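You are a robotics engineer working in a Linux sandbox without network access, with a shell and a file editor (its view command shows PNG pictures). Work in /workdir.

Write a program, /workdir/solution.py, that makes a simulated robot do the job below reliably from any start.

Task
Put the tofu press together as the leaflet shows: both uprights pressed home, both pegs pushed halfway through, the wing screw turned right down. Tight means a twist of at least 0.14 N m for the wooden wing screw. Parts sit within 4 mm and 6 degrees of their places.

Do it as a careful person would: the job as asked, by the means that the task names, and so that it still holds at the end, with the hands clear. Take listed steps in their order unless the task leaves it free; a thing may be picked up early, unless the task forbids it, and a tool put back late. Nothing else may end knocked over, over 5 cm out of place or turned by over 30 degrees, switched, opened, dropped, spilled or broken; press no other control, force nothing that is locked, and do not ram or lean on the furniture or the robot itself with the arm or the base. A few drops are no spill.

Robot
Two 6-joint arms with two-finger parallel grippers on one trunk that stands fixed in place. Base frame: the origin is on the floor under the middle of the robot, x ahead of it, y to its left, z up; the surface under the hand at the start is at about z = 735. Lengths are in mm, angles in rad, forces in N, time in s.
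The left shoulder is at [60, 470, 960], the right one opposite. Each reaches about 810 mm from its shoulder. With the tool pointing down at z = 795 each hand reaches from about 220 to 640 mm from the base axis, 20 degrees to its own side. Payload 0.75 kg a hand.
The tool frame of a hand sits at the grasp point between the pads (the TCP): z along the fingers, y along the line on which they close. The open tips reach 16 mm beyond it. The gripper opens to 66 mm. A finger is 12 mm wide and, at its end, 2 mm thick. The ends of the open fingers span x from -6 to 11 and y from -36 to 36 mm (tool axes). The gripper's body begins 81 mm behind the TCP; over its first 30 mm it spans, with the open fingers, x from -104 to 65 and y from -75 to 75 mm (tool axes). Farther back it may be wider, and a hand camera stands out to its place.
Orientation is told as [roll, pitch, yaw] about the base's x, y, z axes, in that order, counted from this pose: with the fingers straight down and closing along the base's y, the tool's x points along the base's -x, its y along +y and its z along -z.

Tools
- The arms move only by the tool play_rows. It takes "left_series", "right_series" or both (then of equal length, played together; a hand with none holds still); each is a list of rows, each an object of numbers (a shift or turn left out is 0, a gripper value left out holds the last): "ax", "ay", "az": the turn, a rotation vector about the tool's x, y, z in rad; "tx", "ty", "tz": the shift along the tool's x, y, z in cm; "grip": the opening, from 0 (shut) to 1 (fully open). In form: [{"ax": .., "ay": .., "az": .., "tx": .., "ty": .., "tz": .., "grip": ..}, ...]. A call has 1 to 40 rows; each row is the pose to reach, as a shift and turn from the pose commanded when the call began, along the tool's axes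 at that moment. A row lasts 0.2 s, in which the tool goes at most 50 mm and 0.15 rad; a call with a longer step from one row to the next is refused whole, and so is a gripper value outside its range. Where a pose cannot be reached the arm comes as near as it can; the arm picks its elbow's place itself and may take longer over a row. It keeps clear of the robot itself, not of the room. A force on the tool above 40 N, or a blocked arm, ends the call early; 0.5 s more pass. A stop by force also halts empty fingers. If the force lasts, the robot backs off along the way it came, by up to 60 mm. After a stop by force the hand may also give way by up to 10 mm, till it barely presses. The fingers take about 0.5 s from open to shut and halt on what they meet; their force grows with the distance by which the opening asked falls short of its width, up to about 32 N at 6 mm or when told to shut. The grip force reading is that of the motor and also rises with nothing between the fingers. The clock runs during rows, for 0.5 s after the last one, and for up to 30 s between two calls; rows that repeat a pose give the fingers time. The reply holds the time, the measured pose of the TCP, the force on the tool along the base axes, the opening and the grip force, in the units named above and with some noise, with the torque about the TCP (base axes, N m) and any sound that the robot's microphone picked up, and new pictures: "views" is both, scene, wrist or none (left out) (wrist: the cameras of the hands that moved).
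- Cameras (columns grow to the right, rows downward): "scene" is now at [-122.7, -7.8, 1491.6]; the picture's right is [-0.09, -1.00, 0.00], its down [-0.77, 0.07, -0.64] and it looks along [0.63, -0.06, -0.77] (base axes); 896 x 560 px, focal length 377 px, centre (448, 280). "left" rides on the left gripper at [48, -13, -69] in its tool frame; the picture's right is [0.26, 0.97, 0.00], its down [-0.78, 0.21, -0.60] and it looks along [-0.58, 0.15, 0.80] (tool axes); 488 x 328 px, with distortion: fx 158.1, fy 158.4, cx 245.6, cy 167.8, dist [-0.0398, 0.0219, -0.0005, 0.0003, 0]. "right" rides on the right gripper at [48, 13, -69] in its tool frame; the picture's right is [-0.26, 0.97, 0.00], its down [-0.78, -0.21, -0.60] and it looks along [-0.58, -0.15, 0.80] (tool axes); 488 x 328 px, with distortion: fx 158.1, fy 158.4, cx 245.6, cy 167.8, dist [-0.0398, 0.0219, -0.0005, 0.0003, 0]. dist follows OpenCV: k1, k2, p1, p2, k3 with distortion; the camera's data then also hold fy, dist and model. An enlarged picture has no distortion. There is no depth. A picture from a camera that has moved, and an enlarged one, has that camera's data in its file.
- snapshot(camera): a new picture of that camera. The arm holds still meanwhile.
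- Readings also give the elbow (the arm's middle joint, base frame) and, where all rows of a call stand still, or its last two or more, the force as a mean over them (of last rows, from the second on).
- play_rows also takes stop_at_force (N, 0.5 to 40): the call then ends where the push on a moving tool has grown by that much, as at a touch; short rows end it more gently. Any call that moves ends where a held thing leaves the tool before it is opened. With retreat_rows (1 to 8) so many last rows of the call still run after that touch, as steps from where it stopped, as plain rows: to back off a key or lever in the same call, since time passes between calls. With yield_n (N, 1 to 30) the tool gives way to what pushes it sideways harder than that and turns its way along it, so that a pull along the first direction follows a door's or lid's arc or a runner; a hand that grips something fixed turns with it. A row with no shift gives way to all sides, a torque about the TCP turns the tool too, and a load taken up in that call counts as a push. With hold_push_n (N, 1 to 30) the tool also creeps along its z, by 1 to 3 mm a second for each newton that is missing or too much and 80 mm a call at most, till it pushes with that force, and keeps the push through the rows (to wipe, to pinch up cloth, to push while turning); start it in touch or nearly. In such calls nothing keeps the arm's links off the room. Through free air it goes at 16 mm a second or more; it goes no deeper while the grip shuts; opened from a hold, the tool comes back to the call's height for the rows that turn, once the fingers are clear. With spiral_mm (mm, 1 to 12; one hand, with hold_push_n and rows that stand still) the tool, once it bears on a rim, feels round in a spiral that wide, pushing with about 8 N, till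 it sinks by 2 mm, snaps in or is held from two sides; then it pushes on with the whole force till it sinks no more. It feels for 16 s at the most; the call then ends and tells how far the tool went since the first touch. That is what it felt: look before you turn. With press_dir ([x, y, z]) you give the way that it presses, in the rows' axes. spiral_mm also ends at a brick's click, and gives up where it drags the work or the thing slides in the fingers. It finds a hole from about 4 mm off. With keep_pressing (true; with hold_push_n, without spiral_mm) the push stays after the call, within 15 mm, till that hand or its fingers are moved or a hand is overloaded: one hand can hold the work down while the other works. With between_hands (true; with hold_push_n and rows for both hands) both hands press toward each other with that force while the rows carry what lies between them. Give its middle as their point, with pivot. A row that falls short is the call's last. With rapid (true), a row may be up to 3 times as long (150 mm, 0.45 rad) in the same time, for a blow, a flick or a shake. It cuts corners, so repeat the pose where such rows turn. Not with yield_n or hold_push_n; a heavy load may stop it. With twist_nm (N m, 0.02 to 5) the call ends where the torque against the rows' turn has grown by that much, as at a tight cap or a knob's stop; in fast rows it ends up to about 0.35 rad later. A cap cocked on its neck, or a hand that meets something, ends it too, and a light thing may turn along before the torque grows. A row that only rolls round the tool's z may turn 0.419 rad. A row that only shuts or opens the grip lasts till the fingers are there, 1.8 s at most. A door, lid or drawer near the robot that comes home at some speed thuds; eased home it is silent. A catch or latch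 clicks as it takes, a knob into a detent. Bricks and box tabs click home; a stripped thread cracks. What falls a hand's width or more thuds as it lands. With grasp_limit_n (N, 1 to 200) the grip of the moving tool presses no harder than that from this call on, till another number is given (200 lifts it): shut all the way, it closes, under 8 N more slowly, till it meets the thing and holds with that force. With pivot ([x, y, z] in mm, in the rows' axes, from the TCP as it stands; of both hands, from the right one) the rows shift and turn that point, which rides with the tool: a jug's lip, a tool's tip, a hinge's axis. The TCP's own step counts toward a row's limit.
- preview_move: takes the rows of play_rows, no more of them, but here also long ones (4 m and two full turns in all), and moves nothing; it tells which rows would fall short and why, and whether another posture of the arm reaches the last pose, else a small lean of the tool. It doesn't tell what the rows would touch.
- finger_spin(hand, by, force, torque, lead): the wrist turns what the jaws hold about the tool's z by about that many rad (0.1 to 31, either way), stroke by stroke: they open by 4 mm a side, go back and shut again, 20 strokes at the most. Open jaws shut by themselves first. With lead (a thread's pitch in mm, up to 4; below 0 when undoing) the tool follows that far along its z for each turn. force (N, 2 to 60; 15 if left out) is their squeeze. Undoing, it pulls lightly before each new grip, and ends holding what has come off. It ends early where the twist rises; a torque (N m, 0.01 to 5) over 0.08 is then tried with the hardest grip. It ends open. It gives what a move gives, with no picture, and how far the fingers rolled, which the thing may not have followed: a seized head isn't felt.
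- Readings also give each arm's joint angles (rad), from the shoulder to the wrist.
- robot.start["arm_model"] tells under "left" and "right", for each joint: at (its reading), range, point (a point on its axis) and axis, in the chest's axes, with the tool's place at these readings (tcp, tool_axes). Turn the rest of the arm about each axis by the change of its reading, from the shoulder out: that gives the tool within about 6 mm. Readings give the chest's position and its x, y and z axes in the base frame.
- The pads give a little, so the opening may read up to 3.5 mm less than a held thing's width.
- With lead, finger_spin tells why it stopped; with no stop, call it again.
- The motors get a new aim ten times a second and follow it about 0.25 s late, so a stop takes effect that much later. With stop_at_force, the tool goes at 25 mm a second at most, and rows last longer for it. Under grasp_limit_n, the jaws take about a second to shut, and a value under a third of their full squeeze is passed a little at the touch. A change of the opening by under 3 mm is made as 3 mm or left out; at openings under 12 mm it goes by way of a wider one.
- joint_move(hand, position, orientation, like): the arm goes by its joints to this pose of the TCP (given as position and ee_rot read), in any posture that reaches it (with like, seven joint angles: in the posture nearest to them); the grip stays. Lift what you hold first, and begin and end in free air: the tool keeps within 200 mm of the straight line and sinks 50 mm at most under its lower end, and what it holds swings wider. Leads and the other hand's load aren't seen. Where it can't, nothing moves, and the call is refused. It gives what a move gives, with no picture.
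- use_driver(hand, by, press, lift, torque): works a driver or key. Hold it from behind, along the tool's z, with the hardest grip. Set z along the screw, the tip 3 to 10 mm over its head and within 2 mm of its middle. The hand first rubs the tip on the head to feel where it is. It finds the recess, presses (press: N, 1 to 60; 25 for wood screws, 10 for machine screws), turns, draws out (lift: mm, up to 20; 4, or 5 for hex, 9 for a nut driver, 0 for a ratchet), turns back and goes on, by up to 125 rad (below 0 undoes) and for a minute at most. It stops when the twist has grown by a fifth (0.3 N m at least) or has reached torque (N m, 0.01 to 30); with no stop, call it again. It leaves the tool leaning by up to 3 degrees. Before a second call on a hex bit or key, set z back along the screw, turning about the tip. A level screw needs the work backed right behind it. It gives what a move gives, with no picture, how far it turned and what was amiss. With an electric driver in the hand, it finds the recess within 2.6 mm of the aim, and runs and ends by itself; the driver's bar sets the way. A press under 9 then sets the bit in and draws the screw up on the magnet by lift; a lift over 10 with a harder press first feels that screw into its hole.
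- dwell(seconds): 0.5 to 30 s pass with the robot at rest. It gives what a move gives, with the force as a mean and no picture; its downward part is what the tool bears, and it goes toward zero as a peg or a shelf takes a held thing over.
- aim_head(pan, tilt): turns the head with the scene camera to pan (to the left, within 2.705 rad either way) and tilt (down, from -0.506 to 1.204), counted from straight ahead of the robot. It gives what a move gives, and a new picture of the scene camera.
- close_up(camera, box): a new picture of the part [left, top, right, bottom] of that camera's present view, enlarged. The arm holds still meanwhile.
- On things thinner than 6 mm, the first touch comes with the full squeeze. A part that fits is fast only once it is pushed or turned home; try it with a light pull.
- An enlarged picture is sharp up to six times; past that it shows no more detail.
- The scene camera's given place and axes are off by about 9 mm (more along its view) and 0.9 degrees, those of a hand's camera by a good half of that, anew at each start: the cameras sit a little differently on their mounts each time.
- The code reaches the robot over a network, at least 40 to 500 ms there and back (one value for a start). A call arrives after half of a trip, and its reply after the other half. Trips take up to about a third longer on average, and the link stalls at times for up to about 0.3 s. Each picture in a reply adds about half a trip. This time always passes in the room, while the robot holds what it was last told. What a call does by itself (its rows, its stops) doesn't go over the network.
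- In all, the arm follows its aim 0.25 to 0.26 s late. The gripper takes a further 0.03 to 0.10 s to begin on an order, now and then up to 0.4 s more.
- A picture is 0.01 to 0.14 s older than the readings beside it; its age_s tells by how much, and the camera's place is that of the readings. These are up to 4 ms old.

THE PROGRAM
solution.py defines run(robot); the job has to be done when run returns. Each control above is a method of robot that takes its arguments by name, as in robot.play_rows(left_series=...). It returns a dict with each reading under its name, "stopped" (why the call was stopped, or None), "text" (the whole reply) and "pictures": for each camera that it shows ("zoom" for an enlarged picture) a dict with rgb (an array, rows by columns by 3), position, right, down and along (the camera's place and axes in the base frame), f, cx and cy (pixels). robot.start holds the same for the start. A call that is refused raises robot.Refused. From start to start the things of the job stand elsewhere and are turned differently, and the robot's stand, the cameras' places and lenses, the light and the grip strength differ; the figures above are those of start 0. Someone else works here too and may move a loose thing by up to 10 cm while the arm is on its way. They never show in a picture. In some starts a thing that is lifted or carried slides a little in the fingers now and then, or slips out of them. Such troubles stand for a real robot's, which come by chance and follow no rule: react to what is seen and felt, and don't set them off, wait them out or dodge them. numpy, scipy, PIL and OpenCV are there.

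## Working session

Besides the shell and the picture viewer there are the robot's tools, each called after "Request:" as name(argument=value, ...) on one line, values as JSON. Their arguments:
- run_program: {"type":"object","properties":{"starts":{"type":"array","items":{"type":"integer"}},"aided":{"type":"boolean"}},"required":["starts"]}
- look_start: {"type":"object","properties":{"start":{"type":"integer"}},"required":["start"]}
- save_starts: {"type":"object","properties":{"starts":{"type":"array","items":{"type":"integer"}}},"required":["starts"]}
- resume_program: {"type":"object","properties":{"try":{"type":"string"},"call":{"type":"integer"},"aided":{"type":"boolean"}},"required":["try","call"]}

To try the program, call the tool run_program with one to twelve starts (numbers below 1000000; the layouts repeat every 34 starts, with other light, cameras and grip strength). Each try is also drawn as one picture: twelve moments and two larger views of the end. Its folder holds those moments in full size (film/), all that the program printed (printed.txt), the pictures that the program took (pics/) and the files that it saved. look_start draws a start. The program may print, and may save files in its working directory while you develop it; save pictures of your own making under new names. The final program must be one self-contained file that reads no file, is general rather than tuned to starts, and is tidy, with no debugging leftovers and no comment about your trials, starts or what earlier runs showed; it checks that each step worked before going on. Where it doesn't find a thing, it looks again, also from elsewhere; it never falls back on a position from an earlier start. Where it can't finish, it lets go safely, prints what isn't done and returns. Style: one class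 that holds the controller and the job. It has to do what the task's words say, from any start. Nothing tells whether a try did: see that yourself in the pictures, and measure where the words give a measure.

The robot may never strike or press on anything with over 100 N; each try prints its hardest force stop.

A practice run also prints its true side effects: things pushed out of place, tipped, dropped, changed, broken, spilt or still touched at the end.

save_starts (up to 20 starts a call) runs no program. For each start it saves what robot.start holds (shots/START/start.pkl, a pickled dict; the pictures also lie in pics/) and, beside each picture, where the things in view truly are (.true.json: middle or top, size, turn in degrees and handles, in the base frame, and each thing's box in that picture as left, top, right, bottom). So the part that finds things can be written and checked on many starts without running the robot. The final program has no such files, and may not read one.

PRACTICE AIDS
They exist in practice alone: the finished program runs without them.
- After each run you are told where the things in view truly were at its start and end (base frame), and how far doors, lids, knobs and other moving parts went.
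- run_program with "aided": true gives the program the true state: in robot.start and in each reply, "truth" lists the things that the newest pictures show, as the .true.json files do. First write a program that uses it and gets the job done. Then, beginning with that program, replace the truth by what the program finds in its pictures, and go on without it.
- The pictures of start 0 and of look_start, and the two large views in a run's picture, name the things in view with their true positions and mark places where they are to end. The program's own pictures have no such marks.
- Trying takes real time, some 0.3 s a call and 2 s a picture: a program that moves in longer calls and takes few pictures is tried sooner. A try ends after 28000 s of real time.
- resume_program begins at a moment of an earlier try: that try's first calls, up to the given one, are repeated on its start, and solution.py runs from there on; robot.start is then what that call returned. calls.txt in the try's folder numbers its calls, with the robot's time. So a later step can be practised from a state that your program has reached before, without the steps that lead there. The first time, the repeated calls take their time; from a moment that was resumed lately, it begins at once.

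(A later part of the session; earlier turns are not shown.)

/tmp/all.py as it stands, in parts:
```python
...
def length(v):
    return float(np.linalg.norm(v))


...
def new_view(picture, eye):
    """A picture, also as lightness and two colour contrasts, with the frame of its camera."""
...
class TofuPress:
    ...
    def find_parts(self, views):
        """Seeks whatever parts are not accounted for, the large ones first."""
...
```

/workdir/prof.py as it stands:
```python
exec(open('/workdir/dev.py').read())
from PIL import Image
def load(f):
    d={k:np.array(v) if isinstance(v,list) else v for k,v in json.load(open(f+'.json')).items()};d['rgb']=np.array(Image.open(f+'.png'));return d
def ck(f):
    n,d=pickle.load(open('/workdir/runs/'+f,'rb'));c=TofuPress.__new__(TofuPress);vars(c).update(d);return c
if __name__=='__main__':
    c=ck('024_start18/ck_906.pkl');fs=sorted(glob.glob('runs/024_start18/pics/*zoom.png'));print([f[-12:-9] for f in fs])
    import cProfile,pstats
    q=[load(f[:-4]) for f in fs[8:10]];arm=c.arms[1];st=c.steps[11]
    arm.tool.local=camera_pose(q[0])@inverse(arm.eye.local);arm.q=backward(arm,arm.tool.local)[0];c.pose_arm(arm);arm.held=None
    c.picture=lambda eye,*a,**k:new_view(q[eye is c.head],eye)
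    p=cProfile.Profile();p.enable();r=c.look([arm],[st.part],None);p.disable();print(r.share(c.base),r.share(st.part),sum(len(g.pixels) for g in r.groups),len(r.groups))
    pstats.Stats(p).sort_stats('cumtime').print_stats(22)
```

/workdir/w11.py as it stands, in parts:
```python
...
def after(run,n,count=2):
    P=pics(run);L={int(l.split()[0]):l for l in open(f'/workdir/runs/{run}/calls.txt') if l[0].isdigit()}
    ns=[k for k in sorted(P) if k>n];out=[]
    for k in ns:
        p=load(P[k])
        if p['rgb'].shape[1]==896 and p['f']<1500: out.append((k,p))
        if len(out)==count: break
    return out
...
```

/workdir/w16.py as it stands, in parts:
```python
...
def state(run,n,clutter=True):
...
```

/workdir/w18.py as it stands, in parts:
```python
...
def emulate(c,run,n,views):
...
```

View /workdir/m.png

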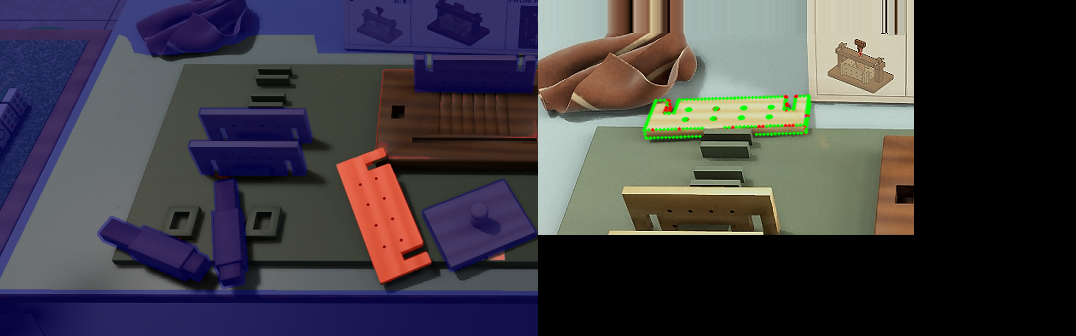

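```bash
cd /workdir; export OMP_NUM_THREADS=1 OPENBLAS_NUM_THREADS=1; (python3 offfind.py 34 35 36 37 38 39 > /tmp/p0.txt 2>&1 & python3 offfind.py 40 41 42 43 44 45 > /tmp/p1.txt 2>&1; wait); cat /tmp/p0.txt /tmp/p1.txt | cut -c1-250; cat > w20.py <<'E'
exec(open('/workdir/w18.py').read().split("\nif __name__")[0])
for run in ('031_start137','031_start147','031_start138','031_start141','030_start109','030_start106','030_start132','030_start135','029_start112','029_start114')[int(sys.argv[1])::2]:
    c=state(run,34,False);old=c.parts[6:];c.parts=c.parts[:6];vs=[new_view(p,c.head) for k,p in after(run,2)];emulate(c,run,4,vs);c.find_parts(vs)
    print(run,*[f"| {p.name[-5:]} {p.merit:.2f} {min(length(q.local[:3,3]-p.local[:3,3]) for q in old if q.kind is p.kind):.0f}" for p in c.parts[6:]],flush=True)
E
(python3 w20.py 0 & python3 w20.py 1; wait)
```

```text
34 [-0.  2.  6.]0.81 | beam 0.95 0,-0,-0 t0/0 | plate 0.93 -0,0,0 t0/0 | right 0.89 1,0,-1 t0/0 | right 0.91 -0,0,-0 t80/80 | block 0.88 0,-0,-1 t0/0 | screw 0.65 1,-0,-0 t100/103 12 23s
35 [-0.  2.  8.]0.81 | beam 0.95 0,-0,0 t0/0 | plate 0.94 -0,-0,0 t0/0 | right 0.90 -0,-0,1 t90/90 | right 0.84 -0,0,0 t90/90 | block 0.85 -0,-0,-0 t0/0 | screw 0.78 -1,1,1 t104/103 12 21s
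36 [ 1. -1. 23.]0.82 | beam 0.95 0,-0,-0 t0/0 | plate 0.93 -1,-0,1 t0/0 | right 0.91 0,0,-0 t90/90 | right 0.84 0,0,-0 t90/90 | block 0.87 0,0,-0 t0/0 | screw 0.74 -1,1,1 t104/103 12 22s
37 [ 0. -0. -7.]0.79 | beam 0.94 0,-0,-0 t0/0 | plate 0.92 0,-0,-0 t0/0 | right 0.92 0,1,-1 t90/90 | right 0.91 -0,0,-0 t78/78 | block 0.93 1,-1,-1 t90/90 | screw 0.73 -3,1,2 t104/103 12 21s
38 [  1.  -2. -14.]0.84 | beam 0.87 0,-0,-0 t0/0 | plate 0.94 -0,0,0 t0/0 | right 0.91 0,0,-0 t90/90 | right 0.89 0,0,-0 t0/0 | block 0.94 1,-0,-1 t90/90 | screw 0.72 0,-1,-0 t107/112 12 21s
39 [-1. -1. 11.]0.83 | beam 0.93 -0,0,0 t0/0 | plate 0.93 -0,-0,0 t0/0 | right 0.93 -0,1,-0 t90/90 | right 0.95 0,1,-1 t90/90 | block 0.88 0,-0,-1 t0/0 | screw 0.78 -1,1,0 t104/103 12 23s
40 [-0.  0.  2.]0.84 | beam 0.84 -0,-0,0 t0/0 | plate 0.95 -0,0,1 t0/0 | right 0.88 0,0,-0 t90/90 | right 0.89 1,0,-1 t106/105 | block 0.86 0,-0,-1 t0/0 | screw 0.75 0,-0,-0 t101/103 12 21s
41 [-1.  3.  3.]0.82 | beam 0.88 -0,-0,0 t0/0 | plate 0.95 -0,-0,0 t0/0 | right 0.92 0,1,0 t80/80 | right 0.92 -0,0,0 t90/90 | block 0.95 0,-1,-1 t90/90 | screw 0.77 -2,0,1 t104/103 12 22s
42 [-1. -2.  9.]0.83 | beam 0.96 0,-0,-0 t0/0 | plate 0.95 -0,0,0 t0/0 | right 0.90 0,0,0 t90/90 | right 0.95 -0,0,-0 t100/100 | block 0.87 0,-0,-1 t0/0 | screw 0.62 -2,-0,-1 t81/88 12 20s
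43 [  1.  -1. -18.]0.80 | beam 0.90 0,-0,-0 t0/0 | plate 0.94 0,-0,-0 t0/0 | right 0.92 0,0,-0 t90/90 | right 0.89 -0,-0,-0 t90/90 | block 0.88 1,-0,-1 t0/0 | screw 0.64 -3,-2,-1 t98/103 12 20s
44 [-0. -1.  0.]0.77 | beam 0.91 1,-0,-1 t0/0 | plate 0.92 -1,0,1 t0/0 | right 0.90 0,0,-0 t90/90 | right 0.88 1,0,-0 t90/90 | block 0.89 0,-0,-0 t0/0 | screw 0.71 0,-0,0 t102/103 12 21s
45 [  0.  -4. -10.]0.83 | beam 0.94 0,-0,-0 t0/0 | plate 0.94 -0,-0,0 t0/0 | right 0.94 0,0,-0 t96/96 | right 0.92 0,0,-0 t90/90 | block 0.87 -0,-0,-0 t0/0 | screw 0.72 0,1,1 t105/106 12 22s
031_start137 | beam 0.69 0 | plate 0.94 0 | right 0.88 0 | right 0.83 0 | block 0.84 0 | screw 0.76 0
031_start147 | beam 0.94 0 | plate 0.82 0 | right 0.92 0 | right 0.94 0 | block 0.85 0 | screw 0.74 0
031_start138 | beam 0.95 0 | plate 0.87 0 | right 0.88 0 | right 0.85 0 | block 0.86 0 | screw 0.72 2
031_start141 | beam 0.69 25 | plate 0.92 0 | right 0.93 0 | right 0.97 0 | block 0.91 0 | screw 0.78 0
030_start109 | beam 0.89 0 | plate 0.93 0 | right 0.92 0 | right 0.91 0 | block 0.94 0 | screw 0.76 0
030_start106 | beam 0.88 1 | plate 0.92 0 | right 0.90 0 | right 0.89 0 | block 0.93 0 | screw 0.72 0
030_start132 | beam 0.93 0 | plate 0.95 0 | right 0.91 0 | right 0.83 0 | block 0.95 0 | screw 0.70 0
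030_start135 | beam 0.94 0 | plate 0.76 0 | right 0.93 0 | right 0.93 0 | block 0.86 0 | screw 0.68 0
029_start112 | beam 0.95 0 | plate 0.92 0 | right 0.92 0 | right 0.90 0 | block 0.88 1 | screw 0.75 0
029_start114 | beam 0.93 0 | plate 0.94 0 | right 0.89 0 | right 0.87 7 | block 0.85 0 | screw 0.73 2
```

```bash
cd /workdir; ls; wc -l src/*; cat build.py; cat xfull.py
```

```text
an1.py
an2.py
an3.py
an4.py
an5.py
big.py
build.py
cal_008_start1.pkl
cal_008_start18.pkl
dev.py
ed.py
fing.pkl
g1.py
g10.py
g2.py
g3.py
g4.py
g5.py
g6.py
g7.py
g8.py
g9.py
harness.py
k0.py
kin0.py
lg.sh
m.png
mont.py
offfind.py
offplan.py
pics
plot.py
prof.py
rp.py
runs
shots
solution.py
src
start0
tab.py
tab.txt
tab2.py
v.py
w1.py
w10.py
w11.py
w12.py
w13.py
w14.py
w15.py
w16.py
w17.py
w18.py
w19.py
w2.py
w20.py
w3.py
w4.py
w5.py
w6.py
w7.py
w8.py
w9.py
x1.py
x2.py
x3.py
x4.py
x5.py
xdrop.py
xfull.py
      0 src/__pycache__
     81 src/a_math.py
     99 src/b_shape.py
    186 src/c_parts.py
    299 src/d_vision.py
     72 src/e_arm.py
    138 src/f_plan.py
     48 src/g_find.py
    260 src/h_arm.py
    387 src/i_see.py
    219 src/j_plan.py
    381 src/l_job.py
    207 src/m_run.py
   2377 total
import glob,sys
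s=''.join(open(f).read() for f in sorted(glob.glob('/workdir/src/[a-j]_*.py'))+sorted(glob.glob('/workdir/src/[l-m]_*.py')))
if len(sys.argv)>1: s+='\n\n'+open('/workdir/harness.py').read()+'\n'+open(sys.argv[1]).read()
open('/workdir/solution.py','w').write(s)
def run(robot):
    begin(robot).run()wc: src/__pycache__: Is a directory
```

```bash
cd /workdir; cat src/i_see.py
```

```text
    # ------------------------------------------------------------ seeing

    def blockers(self):
        return [self.trunk, self.board, self.base] + self.parts + [n for a in self.arms for n in [a.tool] + a.links]

    def built(self):
        """The base and the parts that are on it."""
        return [self.base] + [part for part in self.parts if part.parent is self.base]

    def picture(self, eye, points, margin=12.0):
        """An enlarged picture that takes in these points, with so many mm around them."""
        lens = self.lenses[eye.name]
        local = carry(inverse(world(eye)), points)
        depth = np.maximum(local[:, 2:], 0.3 * np.linalg.norm(local, axis=1, keepdims=True))
        pixels, border = lens.centre + lens.f * local[:, :2] / depth, lens.f * margin / depth
        low, high = np.clip((pixels - border).min(0), 0, lens.size), np.clip((pixels + border).max(0), 0, lens.size)
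        size = lens.size * np.clip(((high - low) / lens.size).max(), 1 / 6, 0.98)
        corner = np.clip((low + high - size) / 2, 0, lens.size - size)
        reply = self.robot.close_up(camera=eye.name, box=np.r_[corner, corner + size].tolist())
        return new_view(reply["pictures"]["zoom"], eye)

    def in_kit(self, points):
        return carry(self.base.local, points)

    def on_board(self, points):
        return carry(world(self.board), points)

    def over_base(self, points):
        return (np.abs(carry(inverse(self.base.local), points)[..., :2]) < (100, 150)).all(-1)

    def new_part(self, kind, place, shift=2.0, angle=2.0):
        part = frame(place, shape=kind.shape, name=kind.name)
        part.kind, part.doubt, part.step, part.merit = kind, np.linalg.inv(spread(shift, angle)), None, 1.0
        return part

    def find_kit(self, pan, tilt):
        """Finds the base with the board and its racks, and with them the head camera's true pose.
        Gives pictures of the table, or None."""
        picture = self.take(self.robot.aim_head(pan=pan, tilt=tilt))["pictures"]["scene"]
        given = camera_pose(picture)
        self.head = frame(given, name="scene")
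        view = new_view(picture, self.head)
        self.base = frame(pose(), shape=base_shape())
        self.board = frame(pose(), self.base, board_shape())
        self.table = frame(pose(), self.board)
        self.table.fronts = np.full(len(STRIPS), 130)
        turns = turn(np.arange(-16, 17, 4)[:, None] * DEG * Z)
        spots = level_net((330, 720), (-260, 260), SURFACE - TABLE_TOP, 6)
        tone = view.image[..., 1]
        wood = np.clip((tone - np.percentile(sample(tone, project(view, spots)[0]), 25) - 0.18) / 0.2, 0, 1)
        scores = sweep(view, self.base.shape, turns, spots, wood, np.zeros(wood.shape, bool))
        kinds, flipped = self.kinds, turn(np.pi * X)
        stowed = [(kinds.long, pose((x, 300, 9))) for x in (30, 85)]
        stowed += [(kinds.short, pose((x, 300, 6), flipped)) for x in (-30, -85)]
        stowed += [(kinds.peg, pose((-155, y, -10), turn(np.pi / 2 * Y))) for y in (-200, -255)]
        self.parts = [self.new_part(kind, place, 1.5, 1.0) for kind, place in stowed]
        for part in self.parts:
            part.parent = self.base
        things = [self.base, self.board] + self.parts
        level = np.diag([10, 10, 0.01, 1e-5, 1e-5, 3 * DEG]) ** 2
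        depth = 14 ** 2 * np.outer(*[np.r_[given[:3, 2], 0, 0, 0]] * 2)
        head_belief = (self.head, given, np.linalg.inv(np.linalg.inv(spread(7, 0.8)) + depth))
        for _ in range(4):
            k, i = np.unravel_index(scores.argmax(), scores.shape)
            scores[:, np.linalg.norm(spots - spots[i], axis=1) < 25] = -9
            self.base.local, self.head.local = pose(spots[i], turns[k]), given.copy()
            views = self.survey()
            for _ in range(3):
                search(views, things, things, self.base, level * 0.3)
                search(views, things, things, self.head, np.linalg.inv(spread(3, 0.3)) + depth, 3000)
                beliefs = [(self.base, self.base.local.copy(), np.linalg.inv(level * 4)), head_belief]
                result = fit(views, things, things, beliefs, (9, 6, 4, 2.5, 1.5))
                if min(result.share(self.base), result.share(*things)) > 0.68:
                    break
            if result.share(*things) > 0.58:
                break
        else:
            return None
        views += [self.picture(self.head, self.in_kit([(-85, -135, -24), (-85, 135, -24), (85, 0, 0)]))]
        fit(views, things, things, beliefs, (2.5, 1.5, 1, 1))
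        for node in self.parts + [self.board]:
            attach(node, None)
        self.base.doubt = sliding(0.5)
        self.head.home = self.head.local.copy()
        return views[:2]

    def survey(self):
        return [self.picture(self.head, self.on_board([(-260, 560 * s, -30), (-260, -60 * s, -30), (110, 0, 40)]))
                for s in (1, -1)]

    def overlook(self, arm):
        """Pictures of an arm's side of the table from above, by its hand's camera."""
        side = np.sign(arm.shoulder[1])
        self.grip(arm, FULL_OPENING)
        self.travel(arm, self.posture(arm, self.within_reach(arm, pose(self.on_board((-90, 150 * side, 250)), TOOL_DOWN))))
        self.look([arm], [], self.outline(self.base), head=False)
        return [self.picture(arm.eye, self.on_board([(x, y * side, BOARD_TOP) for x in (-190, 160) for y in span]))
                for span in ((-40, 240), (200, 480))]

    def within_reach(self, arm, tool):
        while backward(arm, tool)[1] < 25:
            tool = shifted(tool, 10 * unit(arm.shoulder - tool[:3, 3]) * [1, 1, 0.2])
        return tool

    def outline(self, part, near=None, reach=70.0):
        """A thing's skin in the base frame, or what of it lies within reach of a point."""
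        points = carry(world(part), part.shape.skin)
        if near is None:
            return points
        distances = np.linalg.norm(points - near, axis=1)
        return points[distances < max(reach, distances.min() + 10)]

    def woodiness(self, view):
        """Where a picture shows any wood, and where pale wood. Wood is redder than the board; in a glare
        it is hardly so, but much lighter."""
        pixels = project(view, self.on_board(level_net((-210, 110), (-440, 440), BOARD_TOP, 20)))[0]
        pixels = pixels[((pixels > 0) & (pixels < view.size)).all(1)]
        colours = sample(view.image, pixels) if len(pixels) > 8 else view.image.reshape(-1, 3)
        tones = colours[:, 1] + 0.5 * colours[:, 2]
        plain = np.median(colours[tones <= np.percentile(tones, 50 if len(pixels) > 8 else 20)], axis=0)
        light, red, yellow = np.moveaxis(view.image - plain, 2, 0)
        glaring = np.minimum((light - 0.36) / 0.1, np.minimum(red - 0.05, yellow + 0.03) / 0.06)
        wood = np.clip(np.maximum((red + 0.5 * yellow - 0.2) / 0.18, glaring), 0, 1)
        return wood, wood * np.clip(np.minimum(0.56 - red, light + 0.45) / 0.1, 0, 1)

    def wood_in(self, view, kind):
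        """Where a picture has the colour of a kind of part, and where that tells nothing."""
        (wood, pale), nodes = self.woodiness(view), [node for node in self.blockers() if node is not self.board]
        grid = np.mgrid[0:view.size[1], 0:view.size[0]][::-1].transpose(1, 2, 0)
        x, y, _ = np.moveaxis(carry(inverse(self.board.local), ray_to_level(view, grid, SURFACE)), 2, 0)
        beyond = (x < -252) | (x > np.interp(y, STRIPS, self.table.fronts)) | (np.abs(y) > 585)
        if kind.pale:
            wood = np.where(silhouette(view, [self.base], 3), pale, wood)
            nodes = [node for node in nodes if node is not self.base]
        return wood, beyond | silhouette(view, nodes, 2)

    def note_clutter(self, views):
        """Notes, strip by strip, how far the table behind the board is free of other things."""
        depths = np.arange(128, 206, 3)
        points = self.on_board(np.stack(np.broadcast_arrays(depths[:, None], STRIPS, TABLE_TOP), -1))
        taken = np.zeros(points.shape[:2], bool)
        for view in views:
            pixels = project(view, points)[0]
            other = self.woodiness(view)[0] * ~silhouette(view, [self.base] + self.parts, 4)
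            taken |= (sample(other, pixels) > 0.5) & ((pixels > 0) & (pixels < view.size)).all(-1)
        fronts = np.where(taken, depths[:, None], np.where(np.abs(STRIPS) < 230, 160, depths[-1])).min(0)
        self.table.fronts = minimum_filter1d(fronts, 5) - 3
        self.table.shape = table_shape(self.table.fronts)

    def sight(self, view, part):
        return unit(world(part)[:3, 3] - world(view.eye)[:3, 3])

    def lay_down(self, part, view, perched):
        """Slides a part along the camera's line of sight till it rests on the board or the table. It is left
        higher where it would lie well inside some other thing or, if perched, on the first thing it meets."""
        up = part.local[:3, 2] * np.sign(part.local[2, 2])
        if up[2] > np.cos(8 * DEG):
            part.local = nudge(part.local, np.r_[0, 0, 0, np.cross(up, Z)])
        ray = self.sight(view, part)
        places = np.array([shifted(part.local, ray * s) for s in np.arange(-90, 70, 0.6)])
        points = carry_all(places, np.vstack([part.shape.skin, part.shape.edges[::5, :3]]))
        local = carry(inverse(self.board.local), points)
        on_board = (local[..., 0] > -220) & (local[..., 0] < 120) & (np.abs(local[..., 1]) < 450)
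        floor = np.where(on_board, BOARD_TOP, np.where(local[..., 0] > -255, TABLE_TOP, -1e3))
        above = np.logical_and.accumulate((local[..., 2] - floor).min(1) > -0.7)
        others = solids_of([n for n in [self.board, self.base] + self.parts if n is not part])
        room = clearance(points[above], 0, others, 1.0).min(1)
        free = np.nonzero(np.logical_and.accumulate(room > -0.7) if perched else room > -3.5)[0]
        if len(free):
            part.local = places[free[-1]]

    def judge(self, part, view, wood, known, reaches=(5, 3, 1.5, 1), perched=False):
        """Fits a guess at a loose part to a picture and notes how well it matches."""
        blockers = self.blockers() + [part]
        for spans in (reaches, reaches[-2:]):
            self.lay_down(part, view, perched)
            tilt = 0.7 if abs(part.local[2, 2]) > 0.999 else 5
            belief = spread(np.array([6, 6, 1.5]), np.array([tilt, tilt, 10]))
            result = fit([view], [part], blockers, [(part, part.local.copy(), belief)], spans)
        sunk = -clearance(self.outline(part), 0, solids_of([self.board, self.base]), 1.0).min()
        part.merit = result.share(part) * overlap(view, part, wood, known) - 0.05 * np.clip(sunk - 2, 0, 3)
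        poor, ray = max(0.85 - part.merit, 0), np.r_[self.sight(view, part), 0, 0, 0]
        part.doubt = result.covariance + np.linalg.inv(spread(0.7 + 6 * poor, 1.2 + 15 * poor)) + 9 * np.outer(ray, ray)
        return part

    def guesses(self, kind, view):
        """Places and turns at which a part of this kind may lie in a picture, with their merits."""
        wood, known = self.wood_in(view, kind)
        spare = cv2.erode(((wood > 0.5) & ~known).astype(np.uint8), np.ones((3, 3), np.uint8))
        pixels = np.argwhere(spare[::3, ::3])[:, ::-1] * 3.0
        pixels = pixels[::1 + len(pixels) // 1500]
        parts = []
        for rest in kind.rests if len(pixels) else ():
            count = 40 if abs(rest[2, 2]) < 0.99 else 20 if len(kind.twins) == 2 else 1
            turns = turn(np.arange(count)[:, None] * np.pi / 20 * Z) @ rest
            level = self.base.local[2, 3] - (kind.shape.skin @ rest[2]).min()
            places = ray_to_level(view, pixels, level)
            places = np.where(self.over_base(places)[:, None], places, ray_to_level(view, pixels, level + BOARD_TOP))
            scores = sweep(view, kind.shape, turns, places, wood, known)
            for _ in range(3):
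                k, i = np.unravel_index(scores.argmax(), scores.shape)
                parts.append((scores[k, i], self.new_part(kind, pose(places[i], turns[k]))))
                alike = np.einsum("nij,ij->n", turns, turns[k]) > 2.75
                scores[np.outer(alike, np.linalg.norm(pixels - pixels[i], axis=1) < 14)] = -9
        best = max([score for score, _ in parts], default=0)
        return [self.judge(part, view, wood, known, (7, 4, 2.5, 2)) for score, part in parts if score > 0.6 * best]

    def find(self, kind, views):
        """Finds a loose part of this kind among the wood in the pictures that is not yet explained."""
        guesses = sorted((part for view in views for part in self.guesses(kind, view)), key=lambda part: -part.merit)
        found = []
        while guesses and guesses[0].merit > 0.2 and len(found) < 3 and all(part.merit < 0.6 for part in found):
            sight = self.sight(views[0], guesses[0])
            alike = [part for part in guesses if length(self.sight(views[0], part) - sight) < 0.045]
            found.append(self.refine(alike[:8], self.picture(views[0].eye, self.outline(alike[0]), 25)))
            guesses = [part for part in guesses if not among(part, alike)]
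        return max((part for part in found if part.merit > 0.35), key=lambda part: part.merit, default=None)

    def refine(self, guesses, view):
        """The best of these guesses at one part, and of poses like them, by an enlarged picture."""
        best, kind = guesses[0], guesses[0].kind
        rivals = [part.local for part in guesses] + [best.local @ pose(axes=turn(v)) for v in self.look_alikes(kind)]
        wood, known = self.wood_in(view, kind)
        best.merit = 0
        for _ in range(4):
            tried = [self.judge(self.new_part(kind, place), view, wood, known) for place in rivals]
            merit, best = best.merit, max(tried + [best], key=lambda part: part.merit)
            raised = self.judge(self.new_part(kind, best.local), view, wood, known, perched=True)
            best = max(best, raised, key=lambda part: part.merit)
            if best.merit > 0.82 or best.merit < merit + 0.02:
                break
            levers = [np.linalg.norm(np.cross(kind.shape.skin, axis), axis=1).max() for axis in (X, Y, Z)]
            rivals = [best.local @ pose(axes=turn(k * v)) for v in np.diag(8 / np.array(levers)) for k in (-1, 1)]
            probe = self.new_part(kind, best.local)
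            search([view], [probe], self.blockers() + [probe], probe, np.linalg.inv(spread(3, 250 / max(levers))))
            rivals.append(probe.local)
        self.turned_over(best, view)
        return best

    def turned_over(self, part, view):
        """Tells by its grey disc whether the block is the other way up than believed, and amends that."""
        if part.kind is not self.kinds.block:
            return False
        eye = world(view.eye)[:3, 3]
        facing = -self.sight(view, part) @ world(part)[:3, 2]
        ring = turn(np.arange(16)[:, None] * np.pi / 8 * Z) @ X
        rings = [carry(world(part), radius * ring + 28 * np.sign(facing) * Z) for radius in (6, 16.5)]
        solids = solids_of([node for node in self.blockers() if node is not part])
        rings = [points[~hidden(points, eye, solids, 1.5)] for points in rings]
        if abs(facing) < 0.3 or min(len(points) for points in rings) < 8:
            return False
        middle, rim = (np.median(sample(view.image[..., 1], project(view, points)[0])) for points in rings)
        if (middle < rim - 0.2) == (facing > 0):
            return False
        part.local = part.local @ pose(axes=turn(np.pi * X))
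        return True

    def look_alikes(self, kind):
        """Turns under which a part has much the same outline."""
        if kind is self.kinds.upright:
            return [np.pi * X, np.pi / 2 * Z, np.pi * unit(X + Y)]
        if kind is self.kinds.screw:
            return [a * DEG * Z for a in (-60, -30, 30, 60, 90)]
        return [np.pi * X] if kind is self.kinds.block else []

    def missing(self, kind):
        return sum(step.kind is kind for step in self.steps) - sum(part.kind is kind for part in self.parts)

    def find_parts(self, views):
        """Seeks whatever parts are not accounted for, the large ones first."""
        kinds = self.kinds
        for kind in (kinds.beam, kinds.long, kinds.short, kinds.plate, kinds.upright, kinds.block, kinds.screw, kinds.peg):
            for _ in range(self.missing(kind)):
                part = self.find(kind, views)
                if part:
                    self.parts.append(part)

    def find_fingers(self, arm, views):
        """Finds where the hand's camera truly sits from the outline of the open fingers."""
        given, best = arm.eye.local.copy(), None
        for start in np.array([(0, 0, 0), (5, 5, 5), (-5, 5, -5), (5, -5, -5), (-5, -5, 5)], float):
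            arm.eye.local = shifted(given, start)
            fingers = frame(pose(), arm.tool, hand_shape(FULL_OPENING))
            search(views, [fingers], [], arm.eye, np.linalg.inv(spread(5, 0.1)))
            result = fit(views, [fingers], [], [(arm.eye, given, spread(7, 0.25))], (3, 2, 1.5, 1, 1))
            if best is None or result.share(fingers) > best[0]:
                best = (result.share(fingers), arm.eye.local)
        arm.eye.local = best[1]

    def calibrate(self, arm):
        """Learns an arm's error by looking at the base from a few sides."""
        self.grip(arm, FULL_OPENING)
        tips = [(0, -45, 16), (0, 45, 16), (0, 0, -25)]
        views = [self.picture(arm.eye, carry(arm.tool.local, tips))]
        toward = unit((self.base.local[:3, 3] - arm.shoulder) * [1, 1, 0])
        facing, good = np.arctan2(toward[1], toward[0]), 0
        for back, high, lean, spin in ((170, 200, 0, 0), (130, 170, -0.3, 0.9), (130, 170, 0.3, -0.9)) * 2:
            axes = turn(facing * Z) @ turn(lean * X) @ turn(-0.25 * Y) @ turn(spin * Z) @ TOOL_DOWN
            target = self.within_reach(arm, pose(self.base.local[:3, 3] - back * toward + high * Z, axes))
            self.travel(arm, self.posture(arm, target))
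            if len(views) == 1:
                views.append(self.picture(arm.eye, carry(arm.tool.local, tips)))
                self.find_fingers(arm, views)
            seen = self.look([arm], [], self.in_kit([(x, y, 0) for x in (-120, 100) for y in (-200, 200)]), head=False)
            good += seen.share(self.base) > 0.55
            if good == 3:
                return
        raise Trouble(f"the {arm.side} hand's camera does not find the base")

    def look(self, arms, parts, points, head=True):
        """Fits the hands, what they hold, the base and the given parts to new pictures of these
        points. Where one of them matches poorly, it is sought more and more widely."""
        views = [self.picture(arm.eye, points) for arm in arms] + ([self.picture(self.head, points)] if head else [])
        held = [arm.held for arm in arms if arm.held]
        for part in held:
            part.doubt = part.doubt + np.linalg.inv(spread(0.4, 0.5)) * (part.parent is not self.base)
        parts = [part for part in parts if not among(part, held)] + held
        nodes = [arm.tool for arm in arms] + parts + [self.base]
        things = [self.base, self.board] + [p for p in self.parts if p.step or among(p, parts)]
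        starts = [node.local.copy() for node in nodes]
        doubts = [self.tool_doubt(arm) for arm in arms] + [node.doubt for node in nodes[len(arms):]]
        result, at_base = self.match(views, things, nodes, starts, doubts), head and self.over_base(points).any()
        for limit, shift, angle in ((0.78, 5, 9), (0.6, 15, 22)):
            poor = [part for part in parts if result.share(part) < limit and not (part.step and limit > 0.7)]
            lost = at_base and result.seen(*self.built()) > 20 and result.share(*self.built()) < limit - 0.13
            if not poor and not lost:
                break
            judged, poor = poor + self.built() * bool(lost), poor + [self.base] * bool(lost)
            found = [node.local for node in nodes]
            wider = [doubt + self.wandering(node, shift, angle) if among(node, poor) else doubt
                     for node, doubt in zip(nodes, doubts)]
            second = self.match(views, things, nodes, starts, wider)
            if second.share(*judged) > result.share(*judged) + 0.07:
                result = second
            else:
                for node, place in zip(nodes, found):
                    node.local = place
        result.views = views
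        if result.share(*things) < 0.35:
            for node, start in zip(nodes, starts):
                node.local = start
            return result
        blocks = [result.covariance[6 * k:6 * k + 6, 6 * k:6 * k + 6] for k in range(len(nodes))]
        for arm, block in zip(arms, blocks):
            self.correct(arm, block)
        for part, block in zip(parts, blocks[len(arms):]):
            part.doubt = block + np.linalg.inv(spread(0.15, 0.1))
        self.base.doubt = blocks[-1] + sliding(0.1)
        return result

    def wandering(self, node, shift, angle):
        """The covariance of the ways in which a thing may have moved unseen."""
        if node is self.base:
            return sliding(shift, angle / 2)
        if node.parent is None:
            return sliding(shift, angle / 2) + np.linalg.inv(spread(shift / 4, angle / 5))
        if node.parent is not self.base:
            return swinging(node, shift, angle)
        if node.kind is self.kinds.screw:
            return np.linalg.inv(spread(shift / 10, np.array([0.2, 0.2, 1]) * angle))
        if node.kind is self.kinds.peg:
            return np.linalg.inv(spread(np.array([shift, 0.6, 0.15]), np.array([0.3, 0.2, 2.0])))
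        if node.kind is self.kinds.long:
            foot = node.local[:3, 3] * [1, 1, 0]
            return pivoting(node, foot, np.array([0.1, 0.1, 0.2]) * shift, np.array([0.1, 0.5, 0.05]) * angle)
        return np.linalg.inv(spread(shift / 2, angle / 2))

    def match(self, views, things, nodes, starts, doubts):
        """Fits frames from these starting poses, with a search first for those much in doubt."""
        blockers = self.blockers()
        for node, start in zip(nodes, starts):
            node.local = start.copy()
        sizes = [np.sqrt(np.diag(d)[:3].max()) + 60 * np.sqrt(np.diag(d)[3:].max()) for d in doubts]
        for node, doubt, size in zip(nodes, doubts, sizes):
            if size > 3.5:
                search(views, things, blockers, node, doubt * 1.5, 4000 if size > 10 else 1500)
        beliefs = [(node, start, np.linalg.inv(doubt)) for node, start, doubt in zip(nodes, starts, doubts)]
        beliefs.append((self.head, self.head.home, spread(0.4, 0.02)))
        return fit(views, things, blockers, beliefs, (4, 2.5, 1.5, 1, 1) if max(sizes) > 2 else (2.5, 1.5, 1, 1))

    def best_match(self, views, node, starts, doubt):
        """Fits one thing from each of these poses and leaves it at the best; tells how well it matches."""
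        tries = [(self.match(views, [node], [node], [start], [doubt]).share(node), node.local) for start in starts]
        share, node.local = max(tries, key=lambda attempt: attempt[0])
        node.doubt = doubt * min(1.0, 2.0 / doubt[0, 0])
        return share
```

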